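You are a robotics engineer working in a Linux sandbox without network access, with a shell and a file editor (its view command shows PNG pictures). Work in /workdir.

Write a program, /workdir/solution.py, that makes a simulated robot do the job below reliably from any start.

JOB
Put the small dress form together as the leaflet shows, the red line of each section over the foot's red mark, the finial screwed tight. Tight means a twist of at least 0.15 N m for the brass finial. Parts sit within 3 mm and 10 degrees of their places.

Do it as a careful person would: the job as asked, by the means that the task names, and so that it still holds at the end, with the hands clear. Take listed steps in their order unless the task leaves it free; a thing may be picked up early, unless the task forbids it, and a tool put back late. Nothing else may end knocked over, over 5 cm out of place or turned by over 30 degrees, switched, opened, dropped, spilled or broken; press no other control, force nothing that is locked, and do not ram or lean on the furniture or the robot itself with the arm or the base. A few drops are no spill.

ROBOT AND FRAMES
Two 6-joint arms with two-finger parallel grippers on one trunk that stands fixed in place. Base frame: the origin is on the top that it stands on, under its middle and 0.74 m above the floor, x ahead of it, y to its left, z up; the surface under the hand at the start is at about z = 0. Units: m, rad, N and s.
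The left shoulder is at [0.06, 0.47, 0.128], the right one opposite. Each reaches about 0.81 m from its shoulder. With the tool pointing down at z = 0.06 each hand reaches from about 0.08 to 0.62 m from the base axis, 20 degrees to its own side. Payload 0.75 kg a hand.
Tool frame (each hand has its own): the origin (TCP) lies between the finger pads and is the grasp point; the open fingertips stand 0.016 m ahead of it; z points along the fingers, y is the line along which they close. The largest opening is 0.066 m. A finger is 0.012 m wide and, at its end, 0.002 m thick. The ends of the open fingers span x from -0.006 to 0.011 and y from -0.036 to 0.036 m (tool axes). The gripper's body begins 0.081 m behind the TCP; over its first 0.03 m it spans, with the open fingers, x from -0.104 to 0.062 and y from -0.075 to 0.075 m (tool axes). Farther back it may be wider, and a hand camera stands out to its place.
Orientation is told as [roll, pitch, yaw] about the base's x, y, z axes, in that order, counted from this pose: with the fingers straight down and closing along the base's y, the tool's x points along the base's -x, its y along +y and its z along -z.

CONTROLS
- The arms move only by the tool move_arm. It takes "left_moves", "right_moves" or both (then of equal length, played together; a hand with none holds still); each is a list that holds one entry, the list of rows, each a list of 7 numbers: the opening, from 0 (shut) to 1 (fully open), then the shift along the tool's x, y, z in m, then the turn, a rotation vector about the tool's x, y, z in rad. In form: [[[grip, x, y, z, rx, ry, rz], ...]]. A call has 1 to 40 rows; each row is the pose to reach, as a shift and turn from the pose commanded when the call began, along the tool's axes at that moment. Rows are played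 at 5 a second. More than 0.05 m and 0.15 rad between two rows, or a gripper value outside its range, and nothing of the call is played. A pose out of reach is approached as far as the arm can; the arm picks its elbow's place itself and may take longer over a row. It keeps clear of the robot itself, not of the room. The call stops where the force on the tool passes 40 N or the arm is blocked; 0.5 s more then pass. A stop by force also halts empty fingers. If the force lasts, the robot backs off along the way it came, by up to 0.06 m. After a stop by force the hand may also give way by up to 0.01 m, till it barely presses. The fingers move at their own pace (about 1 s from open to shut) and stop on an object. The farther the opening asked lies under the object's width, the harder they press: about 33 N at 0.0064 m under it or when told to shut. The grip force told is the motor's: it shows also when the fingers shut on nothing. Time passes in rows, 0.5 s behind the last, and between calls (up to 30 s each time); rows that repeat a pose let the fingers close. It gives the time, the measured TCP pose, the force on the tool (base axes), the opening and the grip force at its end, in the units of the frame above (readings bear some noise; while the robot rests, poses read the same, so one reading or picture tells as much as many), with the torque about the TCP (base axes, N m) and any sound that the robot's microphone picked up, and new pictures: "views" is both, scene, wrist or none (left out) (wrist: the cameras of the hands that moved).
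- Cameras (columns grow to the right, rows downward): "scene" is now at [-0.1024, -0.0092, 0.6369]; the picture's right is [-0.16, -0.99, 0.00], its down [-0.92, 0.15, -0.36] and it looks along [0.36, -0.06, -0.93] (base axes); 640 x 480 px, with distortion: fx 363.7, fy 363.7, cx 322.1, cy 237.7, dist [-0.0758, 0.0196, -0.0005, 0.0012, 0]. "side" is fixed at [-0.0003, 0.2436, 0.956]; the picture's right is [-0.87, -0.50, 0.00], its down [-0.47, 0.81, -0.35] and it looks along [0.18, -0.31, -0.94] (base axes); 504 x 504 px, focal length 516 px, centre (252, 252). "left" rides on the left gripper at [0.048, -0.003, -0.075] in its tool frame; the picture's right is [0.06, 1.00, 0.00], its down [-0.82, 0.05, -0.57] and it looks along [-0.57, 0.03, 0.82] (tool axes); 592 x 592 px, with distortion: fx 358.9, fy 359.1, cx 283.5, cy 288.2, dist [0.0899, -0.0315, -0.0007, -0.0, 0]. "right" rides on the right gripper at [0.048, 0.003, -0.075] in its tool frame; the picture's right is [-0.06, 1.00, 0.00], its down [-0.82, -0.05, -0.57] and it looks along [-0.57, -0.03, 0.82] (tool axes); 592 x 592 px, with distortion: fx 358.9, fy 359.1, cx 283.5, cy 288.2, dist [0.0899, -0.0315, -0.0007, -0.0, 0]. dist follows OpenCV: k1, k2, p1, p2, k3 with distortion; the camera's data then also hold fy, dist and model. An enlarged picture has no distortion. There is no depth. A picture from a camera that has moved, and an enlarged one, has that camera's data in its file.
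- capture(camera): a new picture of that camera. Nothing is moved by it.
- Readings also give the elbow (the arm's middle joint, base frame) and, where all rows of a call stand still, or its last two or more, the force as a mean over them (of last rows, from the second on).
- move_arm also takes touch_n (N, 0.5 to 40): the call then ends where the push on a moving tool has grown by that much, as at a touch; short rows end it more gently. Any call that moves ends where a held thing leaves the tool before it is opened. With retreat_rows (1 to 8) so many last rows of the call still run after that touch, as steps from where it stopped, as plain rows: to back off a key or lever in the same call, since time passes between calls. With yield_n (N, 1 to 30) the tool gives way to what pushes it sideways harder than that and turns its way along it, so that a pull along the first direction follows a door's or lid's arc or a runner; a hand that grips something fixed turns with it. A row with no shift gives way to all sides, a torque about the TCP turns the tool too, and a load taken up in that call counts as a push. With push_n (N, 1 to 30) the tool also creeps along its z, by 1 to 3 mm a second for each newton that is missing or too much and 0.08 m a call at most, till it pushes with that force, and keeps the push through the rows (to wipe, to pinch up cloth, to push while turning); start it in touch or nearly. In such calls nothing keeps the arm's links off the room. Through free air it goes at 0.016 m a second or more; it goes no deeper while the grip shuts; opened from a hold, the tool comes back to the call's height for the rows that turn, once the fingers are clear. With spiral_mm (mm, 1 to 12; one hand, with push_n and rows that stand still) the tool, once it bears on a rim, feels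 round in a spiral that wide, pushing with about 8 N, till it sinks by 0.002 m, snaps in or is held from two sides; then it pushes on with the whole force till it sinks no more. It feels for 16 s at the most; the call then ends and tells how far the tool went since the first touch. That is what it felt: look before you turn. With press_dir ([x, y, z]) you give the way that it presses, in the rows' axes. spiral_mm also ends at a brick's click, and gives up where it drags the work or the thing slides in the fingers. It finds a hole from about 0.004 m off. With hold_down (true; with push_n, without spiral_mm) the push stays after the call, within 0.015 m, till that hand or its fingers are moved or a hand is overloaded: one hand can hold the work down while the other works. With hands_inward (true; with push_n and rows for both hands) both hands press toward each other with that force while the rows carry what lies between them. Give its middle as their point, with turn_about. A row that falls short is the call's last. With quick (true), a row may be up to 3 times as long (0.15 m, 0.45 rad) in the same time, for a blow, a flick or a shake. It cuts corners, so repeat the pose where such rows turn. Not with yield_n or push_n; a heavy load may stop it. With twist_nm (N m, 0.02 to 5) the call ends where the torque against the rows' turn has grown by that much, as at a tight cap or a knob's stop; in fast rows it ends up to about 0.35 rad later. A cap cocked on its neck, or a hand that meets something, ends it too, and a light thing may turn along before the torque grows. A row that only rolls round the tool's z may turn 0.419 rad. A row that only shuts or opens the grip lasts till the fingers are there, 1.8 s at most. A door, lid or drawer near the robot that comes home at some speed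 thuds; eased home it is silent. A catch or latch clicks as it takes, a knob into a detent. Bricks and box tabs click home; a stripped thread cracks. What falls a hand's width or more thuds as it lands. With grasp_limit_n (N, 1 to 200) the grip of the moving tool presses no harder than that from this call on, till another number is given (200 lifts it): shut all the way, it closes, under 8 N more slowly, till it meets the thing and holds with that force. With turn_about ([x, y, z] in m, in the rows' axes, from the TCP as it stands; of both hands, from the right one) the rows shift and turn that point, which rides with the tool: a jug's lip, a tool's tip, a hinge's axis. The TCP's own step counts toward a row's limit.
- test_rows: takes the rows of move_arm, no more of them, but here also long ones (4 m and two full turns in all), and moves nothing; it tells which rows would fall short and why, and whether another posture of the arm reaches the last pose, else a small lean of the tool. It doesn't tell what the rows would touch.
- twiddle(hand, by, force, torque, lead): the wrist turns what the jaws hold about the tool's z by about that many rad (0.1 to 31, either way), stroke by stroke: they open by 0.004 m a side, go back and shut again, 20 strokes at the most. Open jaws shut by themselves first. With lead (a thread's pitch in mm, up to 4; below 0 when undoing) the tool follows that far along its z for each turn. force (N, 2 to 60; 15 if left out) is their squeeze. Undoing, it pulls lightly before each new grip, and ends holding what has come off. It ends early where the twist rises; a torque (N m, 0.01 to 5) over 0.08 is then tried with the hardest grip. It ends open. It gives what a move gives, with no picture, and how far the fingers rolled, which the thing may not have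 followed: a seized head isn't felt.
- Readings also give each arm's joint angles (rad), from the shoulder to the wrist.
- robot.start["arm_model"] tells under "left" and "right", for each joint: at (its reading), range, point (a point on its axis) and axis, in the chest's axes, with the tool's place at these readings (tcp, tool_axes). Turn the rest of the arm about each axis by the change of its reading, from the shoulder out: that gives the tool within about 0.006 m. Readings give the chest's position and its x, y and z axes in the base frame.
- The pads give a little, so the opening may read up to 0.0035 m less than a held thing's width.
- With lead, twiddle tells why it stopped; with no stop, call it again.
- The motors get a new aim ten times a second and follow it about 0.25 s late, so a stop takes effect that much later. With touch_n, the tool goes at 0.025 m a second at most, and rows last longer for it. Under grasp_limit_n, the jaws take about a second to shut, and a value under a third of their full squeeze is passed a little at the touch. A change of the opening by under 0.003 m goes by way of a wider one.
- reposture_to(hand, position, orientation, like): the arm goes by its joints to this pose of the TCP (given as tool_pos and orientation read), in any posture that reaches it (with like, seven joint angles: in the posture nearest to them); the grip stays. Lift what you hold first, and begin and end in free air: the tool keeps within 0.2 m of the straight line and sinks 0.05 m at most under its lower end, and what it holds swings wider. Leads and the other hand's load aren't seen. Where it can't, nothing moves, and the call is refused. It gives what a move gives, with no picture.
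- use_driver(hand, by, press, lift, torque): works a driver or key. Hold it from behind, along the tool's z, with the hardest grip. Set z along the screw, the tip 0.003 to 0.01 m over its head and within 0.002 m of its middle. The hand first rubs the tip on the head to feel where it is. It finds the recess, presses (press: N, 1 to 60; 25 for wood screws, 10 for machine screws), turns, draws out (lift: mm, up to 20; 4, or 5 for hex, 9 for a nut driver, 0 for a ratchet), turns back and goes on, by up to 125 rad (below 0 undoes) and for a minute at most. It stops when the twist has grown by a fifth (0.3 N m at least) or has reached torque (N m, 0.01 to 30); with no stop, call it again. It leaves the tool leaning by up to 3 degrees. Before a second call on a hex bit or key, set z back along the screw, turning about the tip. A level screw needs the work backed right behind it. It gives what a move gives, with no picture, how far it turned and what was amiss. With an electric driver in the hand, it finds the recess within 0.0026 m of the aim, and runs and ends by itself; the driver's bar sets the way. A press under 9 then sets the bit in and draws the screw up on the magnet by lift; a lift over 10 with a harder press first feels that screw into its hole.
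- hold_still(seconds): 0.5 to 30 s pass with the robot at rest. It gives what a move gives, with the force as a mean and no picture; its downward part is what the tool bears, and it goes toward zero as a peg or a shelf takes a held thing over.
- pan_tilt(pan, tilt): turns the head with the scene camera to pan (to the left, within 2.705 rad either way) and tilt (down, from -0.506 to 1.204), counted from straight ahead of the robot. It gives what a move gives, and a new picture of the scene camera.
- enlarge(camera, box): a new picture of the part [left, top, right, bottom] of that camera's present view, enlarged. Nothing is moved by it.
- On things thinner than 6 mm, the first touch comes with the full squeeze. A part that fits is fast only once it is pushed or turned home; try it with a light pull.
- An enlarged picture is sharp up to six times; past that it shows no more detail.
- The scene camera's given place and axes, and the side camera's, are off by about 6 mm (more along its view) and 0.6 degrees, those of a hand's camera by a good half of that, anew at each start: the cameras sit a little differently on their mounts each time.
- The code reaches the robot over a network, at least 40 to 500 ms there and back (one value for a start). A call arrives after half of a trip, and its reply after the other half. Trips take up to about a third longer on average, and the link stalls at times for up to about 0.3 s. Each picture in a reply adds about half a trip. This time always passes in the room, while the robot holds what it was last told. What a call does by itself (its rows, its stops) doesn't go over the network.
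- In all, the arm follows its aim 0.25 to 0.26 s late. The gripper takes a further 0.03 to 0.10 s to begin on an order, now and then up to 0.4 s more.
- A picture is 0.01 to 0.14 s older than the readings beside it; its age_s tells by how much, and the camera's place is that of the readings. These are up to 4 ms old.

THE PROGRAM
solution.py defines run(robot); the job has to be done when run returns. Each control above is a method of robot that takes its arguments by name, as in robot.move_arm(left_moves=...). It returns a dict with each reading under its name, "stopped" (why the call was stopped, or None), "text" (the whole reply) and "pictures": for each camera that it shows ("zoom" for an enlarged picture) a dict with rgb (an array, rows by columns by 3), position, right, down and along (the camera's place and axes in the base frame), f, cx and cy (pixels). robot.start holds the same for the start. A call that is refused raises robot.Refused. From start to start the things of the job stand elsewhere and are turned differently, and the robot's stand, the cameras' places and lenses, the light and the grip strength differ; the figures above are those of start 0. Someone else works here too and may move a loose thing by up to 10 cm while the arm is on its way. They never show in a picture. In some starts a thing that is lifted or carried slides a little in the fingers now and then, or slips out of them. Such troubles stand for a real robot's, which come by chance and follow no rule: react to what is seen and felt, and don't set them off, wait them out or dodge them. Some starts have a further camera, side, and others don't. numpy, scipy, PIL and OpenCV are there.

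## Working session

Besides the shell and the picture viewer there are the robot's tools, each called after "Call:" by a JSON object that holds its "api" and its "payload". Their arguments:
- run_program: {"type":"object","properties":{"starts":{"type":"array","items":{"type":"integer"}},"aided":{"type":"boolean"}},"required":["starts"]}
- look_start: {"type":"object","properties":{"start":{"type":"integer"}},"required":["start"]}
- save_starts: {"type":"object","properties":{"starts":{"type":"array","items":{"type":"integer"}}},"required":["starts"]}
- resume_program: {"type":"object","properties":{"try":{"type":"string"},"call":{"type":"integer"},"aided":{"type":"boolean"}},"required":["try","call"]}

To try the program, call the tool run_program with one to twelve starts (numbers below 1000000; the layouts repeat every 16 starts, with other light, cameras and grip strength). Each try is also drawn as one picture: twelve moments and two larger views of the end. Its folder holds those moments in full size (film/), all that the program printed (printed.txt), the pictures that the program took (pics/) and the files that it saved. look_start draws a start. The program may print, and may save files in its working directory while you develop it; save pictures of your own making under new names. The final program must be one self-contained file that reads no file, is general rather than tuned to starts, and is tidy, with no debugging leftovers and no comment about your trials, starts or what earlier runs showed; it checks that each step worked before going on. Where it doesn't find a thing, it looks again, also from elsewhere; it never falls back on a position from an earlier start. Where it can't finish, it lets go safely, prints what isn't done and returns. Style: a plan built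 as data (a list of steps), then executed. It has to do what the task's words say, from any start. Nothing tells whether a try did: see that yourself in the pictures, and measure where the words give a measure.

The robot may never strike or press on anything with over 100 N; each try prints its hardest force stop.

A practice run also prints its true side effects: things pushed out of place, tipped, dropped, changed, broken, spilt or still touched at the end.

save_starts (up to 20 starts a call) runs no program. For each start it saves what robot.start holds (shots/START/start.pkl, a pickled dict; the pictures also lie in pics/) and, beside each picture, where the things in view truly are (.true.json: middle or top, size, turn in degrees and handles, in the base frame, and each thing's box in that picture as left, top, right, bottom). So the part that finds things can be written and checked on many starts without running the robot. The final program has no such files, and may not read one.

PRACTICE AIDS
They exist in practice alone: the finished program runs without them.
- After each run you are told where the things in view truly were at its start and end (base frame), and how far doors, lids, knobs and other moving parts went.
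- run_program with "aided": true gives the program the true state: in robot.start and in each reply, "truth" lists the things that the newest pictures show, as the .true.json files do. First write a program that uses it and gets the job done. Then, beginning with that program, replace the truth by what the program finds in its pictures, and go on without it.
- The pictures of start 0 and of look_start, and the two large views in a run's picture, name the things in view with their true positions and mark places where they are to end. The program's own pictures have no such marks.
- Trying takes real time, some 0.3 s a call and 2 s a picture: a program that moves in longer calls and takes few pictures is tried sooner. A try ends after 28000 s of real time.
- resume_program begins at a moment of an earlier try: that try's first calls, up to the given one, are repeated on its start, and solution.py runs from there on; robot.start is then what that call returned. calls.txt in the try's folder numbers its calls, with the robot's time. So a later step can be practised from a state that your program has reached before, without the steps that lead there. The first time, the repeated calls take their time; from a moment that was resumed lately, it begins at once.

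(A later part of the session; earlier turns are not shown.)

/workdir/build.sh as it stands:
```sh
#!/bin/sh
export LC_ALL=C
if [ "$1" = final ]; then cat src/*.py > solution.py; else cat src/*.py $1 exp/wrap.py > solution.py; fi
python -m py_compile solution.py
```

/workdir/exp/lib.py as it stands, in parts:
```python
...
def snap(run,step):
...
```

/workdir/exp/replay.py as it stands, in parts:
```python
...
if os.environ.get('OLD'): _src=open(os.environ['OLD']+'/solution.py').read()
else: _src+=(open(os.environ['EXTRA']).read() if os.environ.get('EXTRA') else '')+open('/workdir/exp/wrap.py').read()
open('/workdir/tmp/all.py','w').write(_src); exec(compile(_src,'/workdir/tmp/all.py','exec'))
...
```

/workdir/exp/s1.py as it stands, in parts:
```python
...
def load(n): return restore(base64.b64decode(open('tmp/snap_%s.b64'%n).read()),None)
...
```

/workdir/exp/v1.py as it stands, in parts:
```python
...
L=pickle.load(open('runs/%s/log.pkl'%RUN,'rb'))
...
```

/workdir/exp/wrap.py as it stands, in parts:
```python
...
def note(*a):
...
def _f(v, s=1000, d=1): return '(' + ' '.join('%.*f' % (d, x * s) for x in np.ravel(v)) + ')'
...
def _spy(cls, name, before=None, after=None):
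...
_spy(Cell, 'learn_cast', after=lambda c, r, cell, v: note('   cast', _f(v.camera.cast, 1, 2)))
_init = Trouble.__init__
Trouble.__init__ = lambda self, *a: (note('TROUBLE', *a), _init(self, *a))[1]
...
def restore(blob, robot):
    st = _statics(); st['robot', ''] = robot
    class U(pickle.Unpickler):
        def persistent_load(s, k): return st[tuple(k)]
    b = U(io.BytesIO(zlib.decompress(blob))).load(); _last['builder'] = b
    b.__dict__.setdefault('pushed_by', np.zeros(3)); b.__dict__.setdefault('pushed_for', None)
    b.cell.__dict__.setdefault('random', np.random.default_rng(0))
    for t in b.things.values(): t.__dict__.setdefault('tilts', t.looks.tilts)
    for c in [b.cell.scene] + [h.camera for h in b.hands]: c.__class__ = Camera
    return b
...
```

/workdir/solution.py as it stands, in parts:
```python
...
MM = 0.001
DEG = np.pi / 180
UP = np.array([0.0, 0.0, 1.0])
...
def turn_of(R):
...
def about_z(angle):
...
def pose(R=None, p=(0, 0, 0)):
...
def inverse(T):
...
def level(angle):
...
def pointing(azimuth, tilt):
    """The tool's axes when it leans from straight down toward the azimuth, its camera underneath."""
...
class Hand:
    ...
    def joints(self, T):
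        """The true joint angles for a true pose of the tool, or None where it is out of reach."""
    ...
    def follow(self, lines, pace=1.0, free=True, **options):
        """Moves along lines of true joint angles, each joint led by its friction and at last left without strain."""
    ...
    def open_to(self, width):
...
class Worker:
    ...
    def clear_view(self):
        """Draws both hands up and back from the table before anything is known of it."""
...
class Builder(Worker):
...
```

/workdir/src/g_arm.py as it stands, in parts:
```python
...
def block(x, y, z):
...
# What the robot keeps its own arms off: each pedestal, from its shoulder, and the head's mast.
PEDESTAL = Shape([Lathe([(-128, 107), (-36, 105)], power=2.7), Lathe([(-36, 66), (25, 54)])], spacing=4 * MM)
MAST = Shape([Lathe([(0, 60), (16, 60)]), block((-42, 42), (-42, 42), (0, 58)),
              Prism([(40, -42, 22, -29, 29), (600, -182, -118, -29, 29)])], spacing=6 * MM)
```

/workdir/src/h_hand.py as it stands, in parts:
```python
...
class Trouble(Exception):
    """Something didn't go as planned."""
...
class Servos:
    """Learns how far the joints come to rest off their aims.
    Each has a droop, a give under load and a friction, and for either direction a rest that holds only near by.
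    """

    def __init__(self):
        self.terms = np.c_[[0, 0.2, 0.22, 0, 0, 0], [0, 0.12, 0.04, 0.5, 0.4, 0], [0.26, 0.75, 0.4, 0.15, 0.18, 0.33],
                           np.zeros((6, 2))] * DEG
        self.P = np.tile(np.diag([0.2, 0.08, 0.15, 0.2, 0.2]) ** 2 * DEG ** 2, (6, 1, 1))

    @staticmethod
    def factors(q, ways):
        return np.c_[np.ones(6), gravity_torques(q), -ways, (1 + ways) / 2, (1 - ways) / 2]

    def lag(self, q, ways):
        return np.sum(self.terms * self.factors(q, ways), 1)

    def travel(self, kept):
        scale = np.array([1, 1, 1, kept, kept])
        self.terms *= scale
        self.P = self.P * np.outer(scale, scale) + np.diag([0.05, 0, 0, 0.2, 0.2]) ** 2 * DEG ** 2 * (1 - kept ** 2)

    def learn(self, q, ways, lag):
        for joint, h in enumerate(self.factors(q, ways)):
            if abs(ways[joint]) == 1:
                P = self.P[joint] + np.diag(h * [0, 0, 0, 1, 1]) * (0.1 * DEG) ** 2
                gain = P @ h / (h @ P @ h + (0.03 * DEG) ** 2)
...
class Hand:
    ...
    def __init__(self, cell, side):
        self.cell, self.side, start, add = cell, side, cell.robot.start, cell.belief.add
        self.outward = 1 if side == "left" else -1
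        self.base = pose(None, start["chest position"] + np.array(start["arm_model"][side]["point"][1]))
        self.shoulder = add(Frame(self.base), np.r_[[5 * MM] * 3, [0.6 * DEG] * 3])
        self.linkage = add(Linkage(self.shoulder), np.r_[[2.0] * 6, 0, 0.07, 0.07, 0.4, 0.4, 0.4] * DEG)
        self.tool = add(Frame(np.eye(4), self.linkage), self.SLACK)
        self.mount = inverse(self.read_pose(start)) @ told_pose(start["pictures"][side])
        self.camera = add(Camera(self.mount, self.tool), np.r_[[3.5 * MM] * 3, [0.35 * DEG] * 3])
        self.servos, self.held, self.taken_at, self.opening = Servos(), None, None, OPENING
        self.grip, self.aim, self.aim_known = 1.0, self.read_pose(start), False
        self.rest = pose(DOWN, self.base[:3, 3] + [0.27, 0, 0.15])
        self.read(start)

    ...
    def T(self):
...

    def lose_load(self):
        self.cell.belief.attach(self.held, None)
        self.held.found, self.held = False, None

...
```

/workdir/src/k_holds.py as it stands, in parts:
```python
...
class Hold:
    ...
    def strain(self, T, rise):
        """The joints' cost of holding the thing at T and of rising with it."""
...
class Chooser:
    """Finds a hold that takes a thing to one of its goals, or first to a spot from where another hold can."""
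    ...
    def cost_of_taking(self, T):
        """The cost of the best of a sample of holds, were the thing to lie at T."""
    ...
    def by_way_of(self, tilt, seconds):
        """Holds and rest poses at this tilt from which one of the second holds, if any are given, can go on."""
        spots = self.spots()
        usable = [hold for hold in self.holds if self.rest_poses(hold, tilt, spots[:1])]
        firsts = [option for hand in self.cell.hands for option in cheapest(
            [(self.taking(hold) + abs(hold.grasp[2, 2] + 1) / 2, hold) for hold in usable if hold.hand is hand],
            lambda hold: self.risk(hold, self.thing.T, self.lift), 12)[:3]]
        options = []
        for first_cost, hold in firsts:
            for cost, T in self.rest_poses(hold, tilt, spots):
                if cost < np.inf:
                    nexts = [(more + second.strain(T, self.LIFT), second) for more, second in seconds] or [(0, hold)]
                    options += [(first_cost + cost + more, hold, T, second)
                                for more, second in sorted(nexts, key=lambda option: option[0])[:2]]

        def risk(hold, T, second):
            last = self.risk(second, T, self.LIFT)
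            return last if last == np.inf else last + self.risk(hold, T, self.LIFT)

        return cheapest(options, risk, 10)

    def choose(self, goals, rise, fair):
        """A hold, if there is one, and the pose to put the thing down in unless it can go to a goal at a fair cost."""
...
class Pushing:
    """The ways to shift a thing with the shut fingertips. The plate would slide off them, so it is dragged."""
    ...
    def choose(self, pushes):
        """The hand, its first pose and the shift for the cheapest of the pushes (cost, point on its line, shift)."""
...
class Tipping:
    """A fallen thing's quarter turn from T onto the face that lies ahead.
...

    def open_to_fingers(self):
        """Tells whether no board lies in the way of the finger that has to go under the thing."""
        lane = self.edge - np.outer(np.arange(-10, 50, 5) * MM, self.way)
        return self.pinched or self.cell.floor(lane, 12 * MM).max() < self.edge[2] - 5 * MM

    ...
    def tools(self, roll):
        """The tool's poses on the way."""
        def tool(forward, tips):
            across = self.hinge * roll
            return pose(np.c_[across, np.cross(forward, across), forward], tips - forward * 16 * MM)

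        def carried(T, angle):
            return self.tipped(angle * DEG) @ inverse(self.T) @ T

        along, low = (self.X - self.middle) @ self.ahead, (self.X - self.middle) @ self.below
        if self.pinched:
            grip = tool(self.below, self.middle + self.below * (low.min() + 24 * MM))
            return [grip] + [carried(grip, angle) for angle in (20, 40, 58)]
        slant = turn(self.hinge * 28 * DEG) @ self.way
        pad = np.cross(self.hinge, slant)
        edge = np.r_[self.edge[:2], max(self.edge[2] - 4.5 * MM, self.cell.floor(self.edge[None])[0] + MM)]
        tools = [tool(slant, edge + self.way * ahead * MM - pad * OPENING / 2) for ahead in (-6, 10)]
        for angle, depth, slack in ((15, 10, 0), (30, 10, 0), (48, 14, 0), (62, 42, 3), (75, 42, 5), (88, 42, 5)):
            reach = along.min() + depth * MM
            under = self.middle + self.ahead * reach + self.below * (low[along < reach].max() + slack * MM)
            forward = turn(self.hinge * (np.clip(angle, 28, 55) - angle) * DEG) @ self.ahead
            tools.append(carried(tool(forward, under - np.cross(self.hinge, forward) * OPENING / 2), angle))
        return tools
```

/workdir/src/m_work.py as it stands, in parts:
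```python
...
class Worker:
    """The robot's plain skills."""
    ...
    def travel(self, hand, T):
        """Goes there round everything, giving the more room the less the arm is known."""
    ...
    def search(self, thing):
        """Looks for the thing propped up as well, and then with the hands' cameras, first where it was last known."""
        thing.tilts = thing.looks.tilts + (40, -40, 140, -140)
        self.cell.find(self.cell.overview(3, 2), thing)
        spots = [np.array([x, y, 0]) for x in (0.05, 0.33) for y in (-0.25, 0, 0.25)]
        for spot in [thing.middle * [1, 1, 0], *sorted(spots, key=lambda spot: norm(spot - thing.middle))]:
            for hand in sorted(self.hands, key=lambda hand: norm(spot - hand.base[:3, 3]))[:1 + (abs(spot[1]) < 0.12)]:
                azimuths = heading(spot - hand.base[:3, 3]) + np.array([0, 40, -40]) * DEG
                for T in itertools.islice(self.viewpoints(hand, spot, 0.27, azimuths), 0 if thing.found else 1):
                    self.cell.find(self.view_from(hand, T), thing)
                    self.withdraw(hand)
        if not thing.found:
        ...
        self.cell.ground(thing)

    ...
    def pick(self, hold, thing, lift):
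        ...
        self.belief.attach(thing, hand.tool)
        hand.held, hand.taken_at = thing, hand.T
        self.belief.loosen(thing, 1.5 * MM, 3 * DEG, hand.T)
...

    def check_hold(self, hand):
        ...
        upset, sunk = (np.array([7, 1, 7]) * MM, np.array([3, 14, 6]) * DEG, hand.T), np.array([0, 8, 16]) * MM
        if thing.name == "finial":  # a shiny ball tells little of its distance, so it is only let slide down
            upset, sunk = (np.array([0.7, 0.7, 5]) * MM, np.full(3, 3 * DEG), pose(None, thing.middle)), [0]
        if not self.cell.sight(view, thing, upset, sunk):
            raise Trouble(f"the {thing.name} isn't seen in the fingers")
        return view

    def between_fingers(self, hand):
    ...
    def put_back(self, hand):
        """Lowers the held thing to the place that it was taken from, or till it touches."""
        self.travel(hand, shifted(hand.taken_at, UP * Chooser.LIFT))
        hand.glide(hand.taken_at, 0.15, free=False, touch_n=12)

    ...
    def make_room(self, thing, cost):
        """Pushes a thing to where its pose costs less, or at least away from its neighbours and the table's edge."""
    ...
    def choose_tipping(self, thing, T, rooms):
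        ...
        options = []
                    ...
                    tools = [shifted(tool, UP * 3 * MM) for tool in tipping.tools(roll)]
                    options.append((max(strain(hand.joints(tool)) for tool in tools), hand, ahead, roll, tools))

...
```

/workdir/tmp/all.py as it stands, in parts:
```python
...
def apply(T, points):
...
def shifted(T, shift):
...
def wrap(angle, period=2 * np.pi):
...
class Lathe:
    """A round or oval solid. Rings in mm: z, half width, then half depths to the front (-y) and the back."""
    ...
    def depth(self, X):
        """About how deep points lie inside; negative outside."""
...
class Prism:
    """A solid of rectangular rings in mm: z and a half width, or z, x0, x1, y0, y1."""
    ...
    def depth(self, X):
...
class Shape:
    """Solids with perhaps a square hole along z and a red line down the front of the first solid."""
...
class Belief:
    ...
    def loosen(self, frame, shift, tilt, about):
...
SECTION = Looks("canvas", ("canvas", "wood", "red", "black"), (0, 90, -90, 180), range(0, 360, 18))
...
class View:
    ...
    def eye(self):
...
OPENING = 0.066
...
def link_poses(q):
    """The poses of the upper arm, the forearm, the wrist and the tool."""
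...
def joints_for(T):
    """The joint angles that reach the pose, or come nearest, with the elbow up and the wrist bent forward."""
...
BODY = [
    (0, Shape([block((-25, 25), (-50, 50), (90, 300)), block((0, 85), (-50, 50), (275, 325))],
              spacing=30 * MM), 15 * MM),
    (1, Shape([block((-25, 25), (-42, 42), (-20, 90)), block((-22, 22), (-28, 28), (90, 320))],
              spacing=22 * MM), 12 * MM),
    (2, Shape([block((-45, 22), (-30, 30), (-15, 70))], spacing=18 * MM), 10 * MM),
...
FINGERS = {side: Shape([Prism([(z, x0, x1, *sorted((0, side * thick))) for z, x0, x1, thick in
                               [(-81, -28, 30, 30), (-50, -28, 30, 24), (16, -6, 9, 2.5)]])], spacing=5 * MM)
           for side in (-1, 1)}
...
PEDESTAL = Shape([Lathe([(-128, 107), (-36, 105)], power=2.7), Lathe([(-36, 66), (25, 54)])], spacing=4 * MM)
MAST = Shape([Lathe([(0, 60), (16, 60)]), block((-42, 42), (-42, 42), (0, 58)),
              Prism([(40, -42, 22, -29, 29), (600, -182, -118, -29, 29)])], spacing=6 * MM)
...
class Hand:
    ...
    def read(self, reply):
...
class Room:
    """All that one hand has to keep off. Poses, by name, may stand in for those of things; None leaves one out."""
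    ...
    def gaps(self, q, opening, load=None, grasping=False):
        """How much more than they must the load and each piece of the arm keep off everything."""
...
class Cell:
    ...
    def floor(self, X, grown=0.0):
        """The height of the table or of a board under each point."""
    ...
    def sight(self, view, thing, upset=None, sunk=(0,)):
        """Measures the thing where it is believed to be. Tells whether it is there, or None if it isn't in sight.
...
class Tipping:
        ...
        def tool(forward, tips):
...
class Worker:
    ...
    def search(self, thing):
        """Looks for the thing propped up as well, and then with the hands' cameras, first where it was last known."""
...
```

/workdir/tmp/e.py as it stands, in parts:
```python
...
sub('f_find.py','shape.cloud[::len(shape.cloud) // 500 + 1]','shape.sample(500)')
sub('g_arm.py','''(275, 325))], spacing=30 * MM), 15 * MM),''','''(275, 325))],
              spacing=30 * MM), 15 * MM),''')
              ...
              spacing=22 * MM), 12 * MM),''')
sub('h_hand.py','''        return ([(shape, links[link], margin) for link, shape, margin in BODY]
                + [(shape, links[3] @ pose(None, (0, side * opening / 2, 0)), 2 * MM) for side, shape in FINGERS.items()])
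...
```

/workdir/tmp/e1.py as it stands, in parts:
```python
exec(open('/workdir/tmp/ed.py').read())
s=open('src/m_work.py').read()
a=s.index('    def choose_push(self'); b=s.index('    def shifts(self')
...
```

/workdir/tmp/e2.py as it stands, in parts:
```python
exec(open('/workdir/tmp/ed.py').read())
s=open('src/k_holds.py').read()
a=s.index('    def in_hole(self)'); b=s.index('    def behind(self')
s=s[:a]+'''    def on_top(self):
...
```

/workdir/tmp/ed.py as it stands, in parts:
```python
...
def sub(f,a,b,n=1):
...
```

```bash
cd /workdir && export LC_ALL=C OMP_NUM_THREADS=1; cat > tmp/probe.py <<'E'
def run(robot):
    b=Builder(robot); b.clear_view(); hand=b.hands[0]; out=[]
    for around in (-15,-30,-45,-60,-75,-90,-105,-120,-135):
     hand.follow([np.linspace(hand.q,hand.joints(pose(pointing((around+180)*DEG,20*DEG),hand.base[:3,3]*[1,1,0]+level(around*DEG)*0.19+UP*0.2)),25)]) if 0 else None
     for w in (50,0):
        hand.open_to(w*MM)
        for z in (5,16,30):
          for aside,tilt,roll in ((0,45,180),(0,30,180),(0,45,90),(0,45,-90),(30,45,180),(-30,45,180),(45,45,90),(45,45,-90),(-45,45,90),(-45,45,-90)):
            if w and abs(roll)==90: continue
            R=pointing((around+180+aside)*DEG,tilt*DEG)@about_z(roll*DEG)
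            rs=np.arange(164,85,-2); Ts=[pose(R,hand.base[:3,3]*[1,1,0]+(level(around*DEG)*r+UP*z-R[:,2]*16)*MM) for r in rs]
            if hand.joints(Ts[0]) is None or hand.joints(Ts[-12]) is None: continue
            rows=[[w/66,*A[:3,3].tolist(),*turn_of(A[:3,:3]).tolist()] for A in inverse(hand.aim)@np.array(Ts)]
            try: t=robot.test_rows(left_moves=[rows])['text']
            except robot.Refused as e: t='REF '+str(e)
            out.append((w,around,z,aside,tilt,roll,Ts,t))
    import pickle; pickle.dump(out,open('probe.pkl','wb'))
E
cat src/*.py tmp/probe.py > solution.py
```

```text
(no output)
```

Call:
{"api": "run_program", "payload": {"starts": [1], "aided": true}}

```text
start 1: the program ran to its end; ended at 139 s after 388 calls; force stops 0; side effects: none; picture: runs/039_start1/film.png
truly, at the start (base frame, m): iron foot middle [0.19, -0.076, 0.02], turned -91.0 degrees; square pole middle [0.17, -0.336, 0.028], turned 94.0 degrees; wooden column middle [0.328, -0.132, 0.018], turned 52.0 degrees; hip section middle [0.345, 0.112, 0.031], turned -9.0 degrees; waist section middle [0.154, 0.091, 0.029], turned -9.0 degrees; bust section middle [0.074, 0.333, 0.036], turned -153.0 degrees; neck piece middle [0.11, -0.255, 0.018], turned 14.0 degrees; neck plate middle [0.24, 0.051, 0.005], turned -119.0 degrees; brass finial middle [0.074, -0.076, 0.015], turned 180.0 degrees; pink scarf middle [0.395, 0.408, 0.018], its own corners [[0.434, 0.383, 0.001], [0.495, 0.49, 0.001], [0.3, 0.501, 0.001], [0.266, 0.341, 0.001]], 37% lying open; yellow t-shirt middle [0.372, -0.544, 0.009], its own corners (two of the hem, then the upper outer ends) [[0.438, -0.423, 0.002], [0.431, -0.425, 0.016], [0.509, -0.525, 0.009],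 [0.518, -0.535, 0.01]], the middle of its top edge [0.276, -0.447, 0.023], 32% lying open; dress form leaflet middle [0.528, -0.174, 0.133], turned -110.0 degrees; pole board middle [0.167, -0.276, 0.011], turned -86.0 degrees; section board middle [0.203, 0.171, 0.004], turned -97.0 degrees
truly, at the end (base frame, m): iron foot middle [0.19, -0.076, 0.02], turned -91.0 degrees; square pole middle [0.17, -0.336, 0.028], turned 94.0 degrees; wooden column middle [0.328, -0.132, 0.018], turned 52.0 degrees; hip section middle [0.345, 0.112, 0.031], turned -9.0 degrees; waist section middle [0.154, 0.091, 0.029], turned -9.0 degrees; bust section middle [0.074, 0.333, 0.036], turned -153.0 degrees; neck piece middle [0.11, -0.255, 0.018], turned 14.0 degrees; neck plate middle [0.24, 0.051, 0.005], turned -119.0 degrees; brass finial middle [0.074, -0.076, 0.015], turned 180.0 degrees; pink scarf middle [0.395, 0.408, 0.018], its own corners [[0.434, 0.383, 0.001], [0.495, 0.49, 0.001], [0.3, 0.501, 0.001], [0.266, 0.341, 0.001]], 37% lying open; yellow t-shirt middle [0.372, -0.544, 0.009], its own corners (two of the hem, then the upper outer ends) [[0.438, -0.423, 0.002], [0.431, -0.425, 0.016], [0.509, -0.525, 0.009], [0.518, -0.535, 0.01]], the middle of its top edge [0.276, -0.447, 0.023], 32% lying open; pole board middle [0.167, -0.276, 0.011], turned -86.0 degrees; dress form leaflet middle [0.528, -0.174, 0.133], turned -110.0 degrees; section board middle [0.203, 0.171, 0.004], turned -97.0 degrees
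```

```bash
cd /workdir && export LC_ALL=C OMP_NUM_THREADS=1; ./build.sh; cat > tmp/h6.py <<'E'
exec(open('exp/lib.py').read())
import re,collections
o=pickle.load(open(glob.glob('runs/039*/probe.pkl')[0],'rb'))
b=snap('037_start122',5); hand=b.hands[0]; hand.linkage.errors[:]=0; hand.shoulder.local=hand.base; hand.tool.local=np.eye(4); room=Room(b.cell,hand)
d=collections.OrderedDict()
for w,around,z,aside,tilt,roll,Ts,t in o:
    m=re.search(r'rows? (\d+)',t); n=int(m.group(1))-1 if m else 40
    mine=next((k for k,T in enumerate(Ts) if hand.joints(T) is None or list(room.gaps(hand.joints(T),w*MM))[-1]<0),40)
    if n: d.setdefault((w,aside,tilt,roll,z),{})[around]='%3d/%3d'%(166-2*n,166-2*mine)
keys=sorted({k for v in d.values() for k in v}); print(' '*22,' '.join('%7s'%k for k in keys))
for k,v in sorted(d.items()): print('%-22s'%str(k),' '.join(v.get(x,'      -') for x in keys))
E
python tmp/h6.py
```

```text
                          -105     -90     -75     -60     -45     -30     -15
(0, -45, 45, -90, 5)         -       -       -       -       - 116/126 114/120
(0, -45, 45, -90, 16)        -       -       -       -       - 116/126 114/120
(0, -45, 45, -90, 30)        -       -       -       -       - 116/124 114/120
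(0, -45, 45, 90, 5)    114/124 112/120 104/122 102/126 112/130 118/128 116/122
(0, -45, 45, 90, 16)   116/122 112/120 104/122 106/126 116/130 118/128 118/122
(0, -45, 45, 90, 30)   118/122 114/120 106/120 112/126 120/130 122/128 118/122
(0, -30, 45, 180, 5)   110/120 106/118 100/120 100/126 108/128 112/124 110/120
(0, -30, 45, 180, 16)  114/120 110/118 102/120 108/126 114/128 118/124 114/120
(0, -30, 45, 180, 30)  118/120 114/116 106/120 114/124 122/126 122/124 118/118
(0, 0, 30, 180, 5)     112/122 108/120 102/122 108/128 114/130 116/128 112/122
(0, 0, 30, 180, 16)    114/122 110/120 104/122 112/128 118/130 118/126 116/122
(0, 0, 30, 180, 30)    120/122 116/120 108/122 118/128 124/130 124/126 120/122
(0, 0, 45, -90, 5)           -       -  92/118 100/122 104/124 104/122 102/116
(0, 0, 45, -90, 16)          -       -  96/116 104/122 108/124 110/122 106/116
(0, 0, 45, -90, 30)          -       - 100/116 110/122 114/124 114/122 112/116
(0, 0, 45, 90, 5)      102/118  98/114  92/116 100/122 104/124 104/122 102/118
(0, 0, 45, 90, 16)     106/118 102/114  94/116 104/122 108/124 108/122 106/118
(0, 0, 45, 90, 30)     112/118 106/114 100/116 108/122 114/124 114/122 112/116
(0, 0, 45, 180, 5)     104/120 100/118  94/122 102/126 106/128 106/126 104/120
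(0, 0, 45, 180, 16)    112/120 108/118  98/122 108/126 114/128 114/126 112/120
(0, 0, 45, 180, 30)    118/120 114/118 106/120 116/126 122/128 122/126 118/120
(0, 30, 45, 180, 5)    108/122 100/118 102/122 108/126 114/128 112/126 104/122
(0, 30, 45, 180, 16)   112/122 106/118 102/120 112/126 118/128 116/126 112/120
(0, 30, 45, 180, 30)   118/120 114/118 104/120 114/126 120/128 122/126 118/120
(0, 45, 45, -90, 5)    110/120 102/118 106/122 114/128 116/128 114/124 108/120
(0, 45, 45, -90, 16)   112/120 106/118 106/122 114/126 118/128 118/124 110/120
(0, 45, 45, -90, 30)   118/120 110/118 106/122 116/126 120/128 120/124 116/120
(0, 45, 45, 90, 5)     108/118 102/116 106/120 112/126 114/126 114/124 106/118
(0, 45, 45, 90, 16)    110/118 104/116 106/120 112/126 116/126 114/124 110/118
(0, 45, 45, 90, 30)    112/118 106/116 106/120 112/124 116/126 116/122 112/118
(50, -30, 45, 180, 5)        - 118/130 114/128 108/132 110/138 120/138 120/134
(50, -30, 45, 180, 16)       - 122/130 116/128 110/132 120/138 126/138 128/134
(50, -30, 45, 180, 30)       - 128/130 122/128 118/132 128/138 134/138 132/134
(50, 0, 30, 180, 5)    110/124 108/118 104/124 108/128 110/126 110/128 112/124
(50, 0, 30, 180, 16)   112/124 110/118 108/124 114/126 116/126 116/126 116/124
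(50, 0, 30, 180, 30)   118/124 116/118 112/124 120/126 122/124 120/126 120/124
(50, 0, 45, 180, 5)    100/122 100/118  96/122 102/126 102/124 102/126 102/122
(50, 0, 45, 180, 16)   108/122 108/118 104/122 108/126 110/124 110/126 112/122
(50, 0, 45, 180, 30)   116/122 114/116 110/122 118/126 120/124 120/126 120/122
(50, 30, 45, 180, 5)         - 106/130 116/136 120/140 120/138 114/134 114/130
(50, 30, 45, 180, 16)  118/130 108/130 120/136 126/140 126/138 124/132 116/128
(50, 30, 45, 180, 30)  126/128 118/130 124/134 130/138 134/138 132/132 124/128
```

```bash
cd /workdir && export LC_ALL=C OMP_NUM_THREADS=1; cat > tmp/h7.py <<'E'
exec(open('exp/lib.py').read())
import re
b=snap('037_start122',5); hand=b.hands[0]; base=hand.base
def cloud(T,w):
    q=joints_for(inverse(base)@T); L=[base@t for t in link_poses(q)]
    return np.vstack([apply(L[3]@pose(None,(0,s*w/2,0)),f.cloud) for s,f in FINGERS.items()]+[apply(L[3],BODY[3][1].cloud)])[::2]
def load(f,ws=None):
    out=[]
    for w,around,z,aside,tilt,roll,Ts,t in pickle.load(open(glob.glob(f)[0],'rb')):
        m=re.search(r'rows? (\d+)',t); n=int(m.group(1))-1 if m else 40
        if 0<n<40 and "robot's body" in t: out.append(cloud(Ts[n],w*MM))
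    return out
ped=load('runs/039*/probe.pkl'); mast=load('runs/038*/probe.pkl')
_,data=pickle.load(open('tmp/keep.pkl','rb'))
oldp=[cloud(Ts[n],OPENING) for p,Ts,n in data if p and n<len(Ts)]; oldm=[cloud(Ts[n],OPENING) for p,Ts,n in data if not p and n<len(Ts)]
def ev(shape,T,Xs):
    d=np.array([max(s.depth(apply(inverse(T),X)).max() for s in shape.solids) for X in Xs])*1000+4
    return np.percentile(d,[0,3,10,50,90]).round(0)
print(len(ped),len(oldp),len(mast),len(oldm))
print('now',ev(PEDESTAL,base,ped),ev(PEDESTAL,base,oldp))
for r0,h,r1,p in [(90,35,107,2.7),(90,35,110,2.3),(92,35,112,2),(92,30,114,2),(85,40,114,2),(95,35,108,2.4),(96,35,115,2)]:
    S=Shape([Lathe([(-128,r0),(-128+h,r1),(-36,r1-2)],sharp=(1,),power=p),PEDESTAL.solids[1]],spacing=20*MM); print(r0,h,r1,p,ev(S,base,ped),ev(S,base,oldp))
print('mast now',ev(MAST,np.eye(4),mast),ev(MAST,np.eye(4),oldm))
for rings in ([(0,40),(16,44),(30,49),(58,49)],[(0,38),(30,50),(60,50)],[(0,40),(35,52),(70,50)],[(0,40),(35,52),(85,50)]):
    S=Shape([Lathe(rings),MAST.solids[2]],spacing=20*MM); print(rings,ev(S,np.eye(4),mast),ev(S,np.eye(4),oldm))
E
python tmp/h7.py
```

```text
269 213 114 83
now [ 1.  3.  4. 12. 18.] [-5.  1.  4.  9. 18.]
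90 35 107 2.7 [ 2.  3.  4.  7. 15.] [-5.  1.  4.  9. 17.]
90 35 110 2.3 [ 3.  3.  5.  8. 16.] [-5.  2.  4.  9. 17.]
92 35 112 2 [ 0.  1.  3.  7. 17.] [-4.  1.  3.  9. 18.]
92 30 114 2 [ 2.  4.  5. 10. 19.] [-2.  2.  5. 10. 19.]
85 40 114 2 [-0.  1.  3.  7. 17.] [-2.  2.  5. 10. 19.]
95 35 108 2.4 [ 2.  3.  4.  7. 15.] [-5.  1.  3.  8. 17.]
96 35 115 2 [ 3.  4.  6. 10. 20.] [-1.  3.  6. 11. 20.]
mast now [-6. -4. -2.  7. 13.] [-63. -56.   0.   7.  18.]
[(0, 40), (16, 44), (30, 49), (58, 49)] [0. 1. 2. 4. 7.] [-63. -54.  -1.   6.  18.]
[(0, 38), (30, 50), (60, 50)] [1. 2. 3. 6. 9.] [-63. -54.  -0.   8.  18.]
[(0, 40), (35, 52), (70, 50)] [ 3.  4.  5.  8. 10.] [-63. -54.   3.  10.  19.]
[(0, 40), (35, 52), (85, 50)] [ 3.  4.  5.  8. 10.] [-63. -50.   5.  12.  20.]
```

```bash
cd /workdir && export LC_ALL=C OMP_NUM_THREADS=1 && cat > tmp/e3.py <<'E'
exec(open('/workdir/tmp/ed.py').read())
sub('g_arm.py','''PEDESTAL = Shape([Lathe([(-128, 107), (-36, 105)], power=2.7), Lathe([(-36, 66), (25, 54)])], spacing=4 * MM)
MAST = Shape([Lathe([(0, 60), (16, 60)]), block((-42, 42), (-42, 42), (0, 58)),
              Prism([(40, -42, 22, -29, 29), (600, -182, -118, -29, 29)])], spacing=6 * MM)''',
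'''PEDESTAL = Shape([Lathe([(-128, 90), (-93, 107), (-36, 105)], sharp=(1,), power=2.7), Lathe([(-36, 66), (25, 54)])],
                 spacing=4 * MM)
MAST = Shape([Lathe([(0, 38), (30, 50), (60, 50)]), Prism([(40, -42, 22, -29, 29), (600, -182, -118, -29, 29)])],
             spacing=6 * MM)''')
sub('h_hand.py','''        self.servos, self.held, self.taken_at, self.opening = Servos(), None, None, OPENING
''','''        self.servos, self.opening = Servos(), OPENING
        self.held, self.taken_at, self.held_width = None, None, 0.0
''')
sub('h_hand.py','''    def lose_load(self):''','''    def feel_slide(self):
        """Takes in how far a tapering load has slid down, if the fingers have closed further. Returns that depth."""
        closed, self.held_width = self.held_width - self.width, self.width
        if closed < 3 * MM:
            return 0.0
        X, down, depths = apply(self.held.local, self.held.shape.cloud), -self.T[2, :3], np.arange(0, 45, 2) * MM
        padded = (Y[(abs(Y[:, 0]) < 6 * MM) & (abs(Y[:, 2] - 3 * MM) < 10 * MM), 1] for Y in
                  (X + down * depth for depth in depths))
        widths = np.array([np.ptp(across) if len(across) else 0.0 for across in padded])
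        depth = depths[abs(widths[0] - closed - widths).argmin()]
        self.held.local = shifted(self.held.local, down * depth)
        return depth

    def lose_load(self):''')
sub('m_work.py','hand.held, hand.taken_at = thing, hand.T','hand.held, hand.taken_at, hand.held_width = thing, hand.T, hand.width')
sub('m_work.py','''        if thing.name == "finial":  # a shiny ball tells little of its distance, so it is only let slide down
            upset, sunk = (np.array([0.7, 0.7, 5]) * MM, np.full(3, 3 * DEG), pose(None, thing.middle)), [0]
        if not self.cell.sight(view, thing, upset, sunk):
            raise Trouble(f"the {thing.name} isn't seen in the fingers")
        return view
''','''        slid = hand.feel_slide() if thing.looks is SECTION else 0.0
        if slid:
            self.belief.loosen(thing, 4 * MM, 3 * DEG, hand.T)
            sunk = sunk - 8 * MM
        if thing.name == "finial":  # a shiny ball tells little of its distance, so it is only let slide down
            upset, sunk = (np.array([0.7, 0.7, 5]) * MM, np.full(3, 3 * DEG), pose(None, thing.middle)), [0]
        if not self.cell.sight(view, thing, upset, sunk):
            raise Trouble(f"the {thing.name} isn't seen in the fingers")
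        if slid > 28 * MM:
            raise Trouble(f"the {thing.name} has slid too far down in the fingers")
        return view
''')
sub('m_work.py','''        self.travel(hand, shifted(hand.taken_at, UP * Chooser.LIFT))
''','''        X = apply(hand.taken_at @ hand.held.local, hand.held.shape.cloud)
        self.travel(hand, shifted(hand.taken_at, UP * max(Chooser.LIFT, (self.cell.floor(X) - X[:, 2]).max() + 20 * MM)))
''')
sub('m_work.py','thing.looks.tilts + (40, -40, 140, -140)','thing.looks.tilts + (40, -40, 115, 140, -140)')
sub('m_work.py','''        options = []
        for ahead in [-UP] if T[2, 2] > -0.7 else [np.array([0, side, 0]) for side in (-1, 1)]:
            tipping = Tipping(self.cell, thing, T, ahead)
''','''        options = []
        for cost, ahead in Tipping.faces(thing, T):
            tipping = Tipping(self.cell, thing, T, ahead)
''')
sub('m_work.py','options.append((max(strain(hand.joints(tool)) for tool in tools), hand, ahead, roll, tools))','options.append((cost + max(strain(hand.joints(tool)) for tool in tools), hand, ahead, roll, tools))')
sub('k_holds.py','''    def open_to_fingers(self):''','''    @staticmethod
    def faces(thing, T):
        """The cost and the direction of each face worth tipping onto. A bust face down goes by its top and its back."""
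        back, bust = np.array([0, 1, 0]), thing.name == "bust"
        if T[2, 2] < -0.7:
            return [(0, back)] + [(0, -back)] * (not bust)
        return [(0, -UP)] + [(3, UP)] * int(bust and T[2, 2] < -0.2 and T[2, 1] > 0)

    def open_to_fingers(self):''')
sub('k_holds.py','''        edge = np.r_[self.edge[:2], max(self.edge[2] - 4.5 * MM, self.cell.floor(self.edge[None])[0] + MM)]
''','''        overhang = self.X[(self.X - self.edge) @ self.way < 10 * MM, 2].min()
        height = max(min(self.edge[2] - 4.5 * MM, overhang - MM), self.cell.floor(self.edge[None])[0] + MM)
        edge = np.r_[self.edge[:2], height]
''')
sub('k_holds.py','''        for angle, depth, slack in ((15, 10, 0), (30, 10, 0), (48, 14, 0), (62, 42, 3), (75, 42, 5), (88, 42, 5)):
''','''        stages = (15, 10, 0), (30, 10, 0), (48, 14, 0), (62, 42, 3), (75, 42, 5), (88, 36, 5)
        for angle, depth, slack in (stage for stage in stages if np.sin(stage[0] * DEG) > -self.ahead[2]):
''')
s=open('exp/wrap.py').read()
s=s.replace("    for t in b.things.values(): t.__dict__","    for h in b.hands: h.__dict__.setdefault('held_width', 0.0)\n    for t in b.things.values(): t.__dict__")
s=s.replace("_init = Trouble.__init__","_spy(Hand, 'feel_slide', after=lambda c, r, h: r and note('  slid', '%.0f' % (r * 1000)))\n_init = Trouble.__init__")
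open('exp/wrap.py','w').write(s)
E
python tmp/e3.py && ./build.sh && awk 'length>120{print FILENAME": "FNR}' src/*.py; cat > tmp/h8.py <<'E'
exec(open('exp/lib.py').read())
class Done(Exception): pass
b=restore(base64.b64decode(open('tmp/blob122.b64').read()),None); t=b.things['column']; cell=b.cell
def push(self,thing,pushes):
    t0=time.time(); pushes=list(pushes); t1=time.time(); r=Pushing(cell,thing).choose(pushes); print(len(pushes),'%.1f %.1f'%(t1-t0,time.time()-t1),r[0].side,_f(r[1][:3,3]),_f(r[1][:3,2],1,2),_f(r[1][:3,0],1,2),_f(r[2])); thing.local=shifted(thing.local,r[2])
Worker.push=push
for k in range(3):
    ch=Chooser(cell,t); c=ch.cost_of_taking(t.T)
    if c<np.inf: print('  takeable',_f(t.middle,d=0),c); break
    try: b.make_room(t,ch.cost_of_taking)
    except Trouble as e: print(e); break
E
time python tmp/h8.py; cat exp/replay.py
```

```text
src/m_work.py: 215
the column can't be pushed to a better place
# usage: R=replay('runs/xxx',stop=N)  -> runs the present source on the logged replies up to call N; builder in _last['builder']
import sys,glob,json,pickle,os; sys.path.insert(0,'/workdir')
_src=''.join(open(f).read() for f in sorted(glob.glob('/workdir/src/*.py')))
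if os.environ.get('OLD'): _src=open(os.environ['OLD']+'/solution.py').read()
else: _src+=(open(os.environ['EXTRA']).read() if os.environ.get('EXTRA') else '')+open('/workdir/exp/wrap.py').read()
open('/workdir/tmp/all.py','w').write(_src); exec(compile(_src,'/workdir/tmp/all.py','exec'))
exec('from tools_m'+open('/workdir/exp/dev.py').read().split('from tools_m')[1])
class Stop(BaseException): pass
class Replay:
    class Refused(Exception): pass
    def __init__(s,d,stop):
        s.d,s.stop,s.n=d,stop,0; s.log=pickle.load(open(d+'/log.pkl','rb')); s.files=sorted(glob.glob(d+'/pics/[0-9]*.png')); s.start=s.fill(s.log['start'],0)
    def fill(s,r,n):
        for c,p in r.get('pictures',{}).items(): f=next(f for f in s.files if f.endswith(c+'.png')); s.files.remove(f); p['rgb']=cv2.imread(f)[:,:,::-1].copy(); s.last=f
        return r
    def __getattr__(s,name):
        def call(**k):
            if s.n>=min(s.stop,len(s.log['replies'])): raise Stop
            nm,kk,r=s.log['replies'][s.n]; s.n+=1
            if nm!=name or k.keys()!=kk.keys(): print('DIVERGED at',s.n,nm,name); raise Stop
            if 'refused' in r: s.skipped=s.__dict__.get('skipped',0)+1; raise s.Refused(r['refused'])
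            return s.fill(r,s.n-s.__dict__.get('skipped',0))
        return call
VIEWS=[]
_spy(View,'__init__',after=lambda c,r,v,*a:(VIEWS.append(v),VIEWS.__delitem__(slice(0,-4))))
def replay(d,stop=10**6):
    try: run(Replay(d,stop))
    except Stop: pass
    return _last['builder']
def overlay(b,view,s=1):
    c=b.cell; im=None
    for t in c.found(): im=draw(view,[(t.shape,t.T)],c.hiders(view,t),s,im=im)
    return im
real	0m24.566s
user	0m24.305s
sys	0m0.152s
```

```bash
cd /workdir && ls && wc -l src/* && cat build.sh && cat tmp/h8.py && cat tmp/h4.py
```

```text
__pycache__
build.sh
exp
mkres.sh
old
pics
runs
shots
solution.py
src
start0
tmp
tools_m.py
tools_n.sh
   119 src/a_head.py
   160 src/b_shapes.py
    93 src/bb_belief.py
    82 src/c_things.py
   218 src/e_fit.py
   121 src/f_find.py
   109 src/g_arm.py
   213 src/h_hand.py
   127 src/i_room.py
   279 src/j_cell.py
   319 src/k_holds.py
   336 src/m_work.py
   359 src/p_form.py
    47 src/z_plan.py
  2582 total
#!/bin/sh
export LC_ALL=C
if [ "$1" = final ]; then cat src/*.py > solution.py; else cat src/*.py $1 exp/wrap.py > solution.py; fi
python -m py_compile solution.py
exec(open('exp/lib.py').read())
class Done(Exception): pass
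b=restore(base64.b64decode(open('tmp/blob122.b64').read()),None); t=b.things['column']; cell=b.cell
def push(self,thing,pushes):
    t0=time.time(); pushes=list(pushes); t1=time.time(); r=Pushing(cell,thing).choose(pushes); print(len(pushes),'%.1f %.1f'%(t1-t0,time.time()-t1),r[0].side,_f(r[1][:3,3]),_f(r[1][:3,2],1,2),_f(r[1][:3,0],1,2),_f(r[2])); thing.local=shifted(thing.local,r[2])
Worker.push=push
for k in range(3):
    ch=Chooser(cell,t); c=ch.cost_of_taking(t.T)
    if c<np.inf: print('  takeable',_f(t.middle,d=0),c); break
    try: b.make_room(t,ch.cost_of_taking)
    except Trouble as e: print(e); break
exec(open('exp/lib.py').read())
b=resume('037_start122',5,94)
t=b.things['column']; print(t.found,_f(t.middle),_f(t.T[:3,2],1,2))
open('tmp/blob.b64','w').write(base64.b64encode(snapshot(b)).decode())
```

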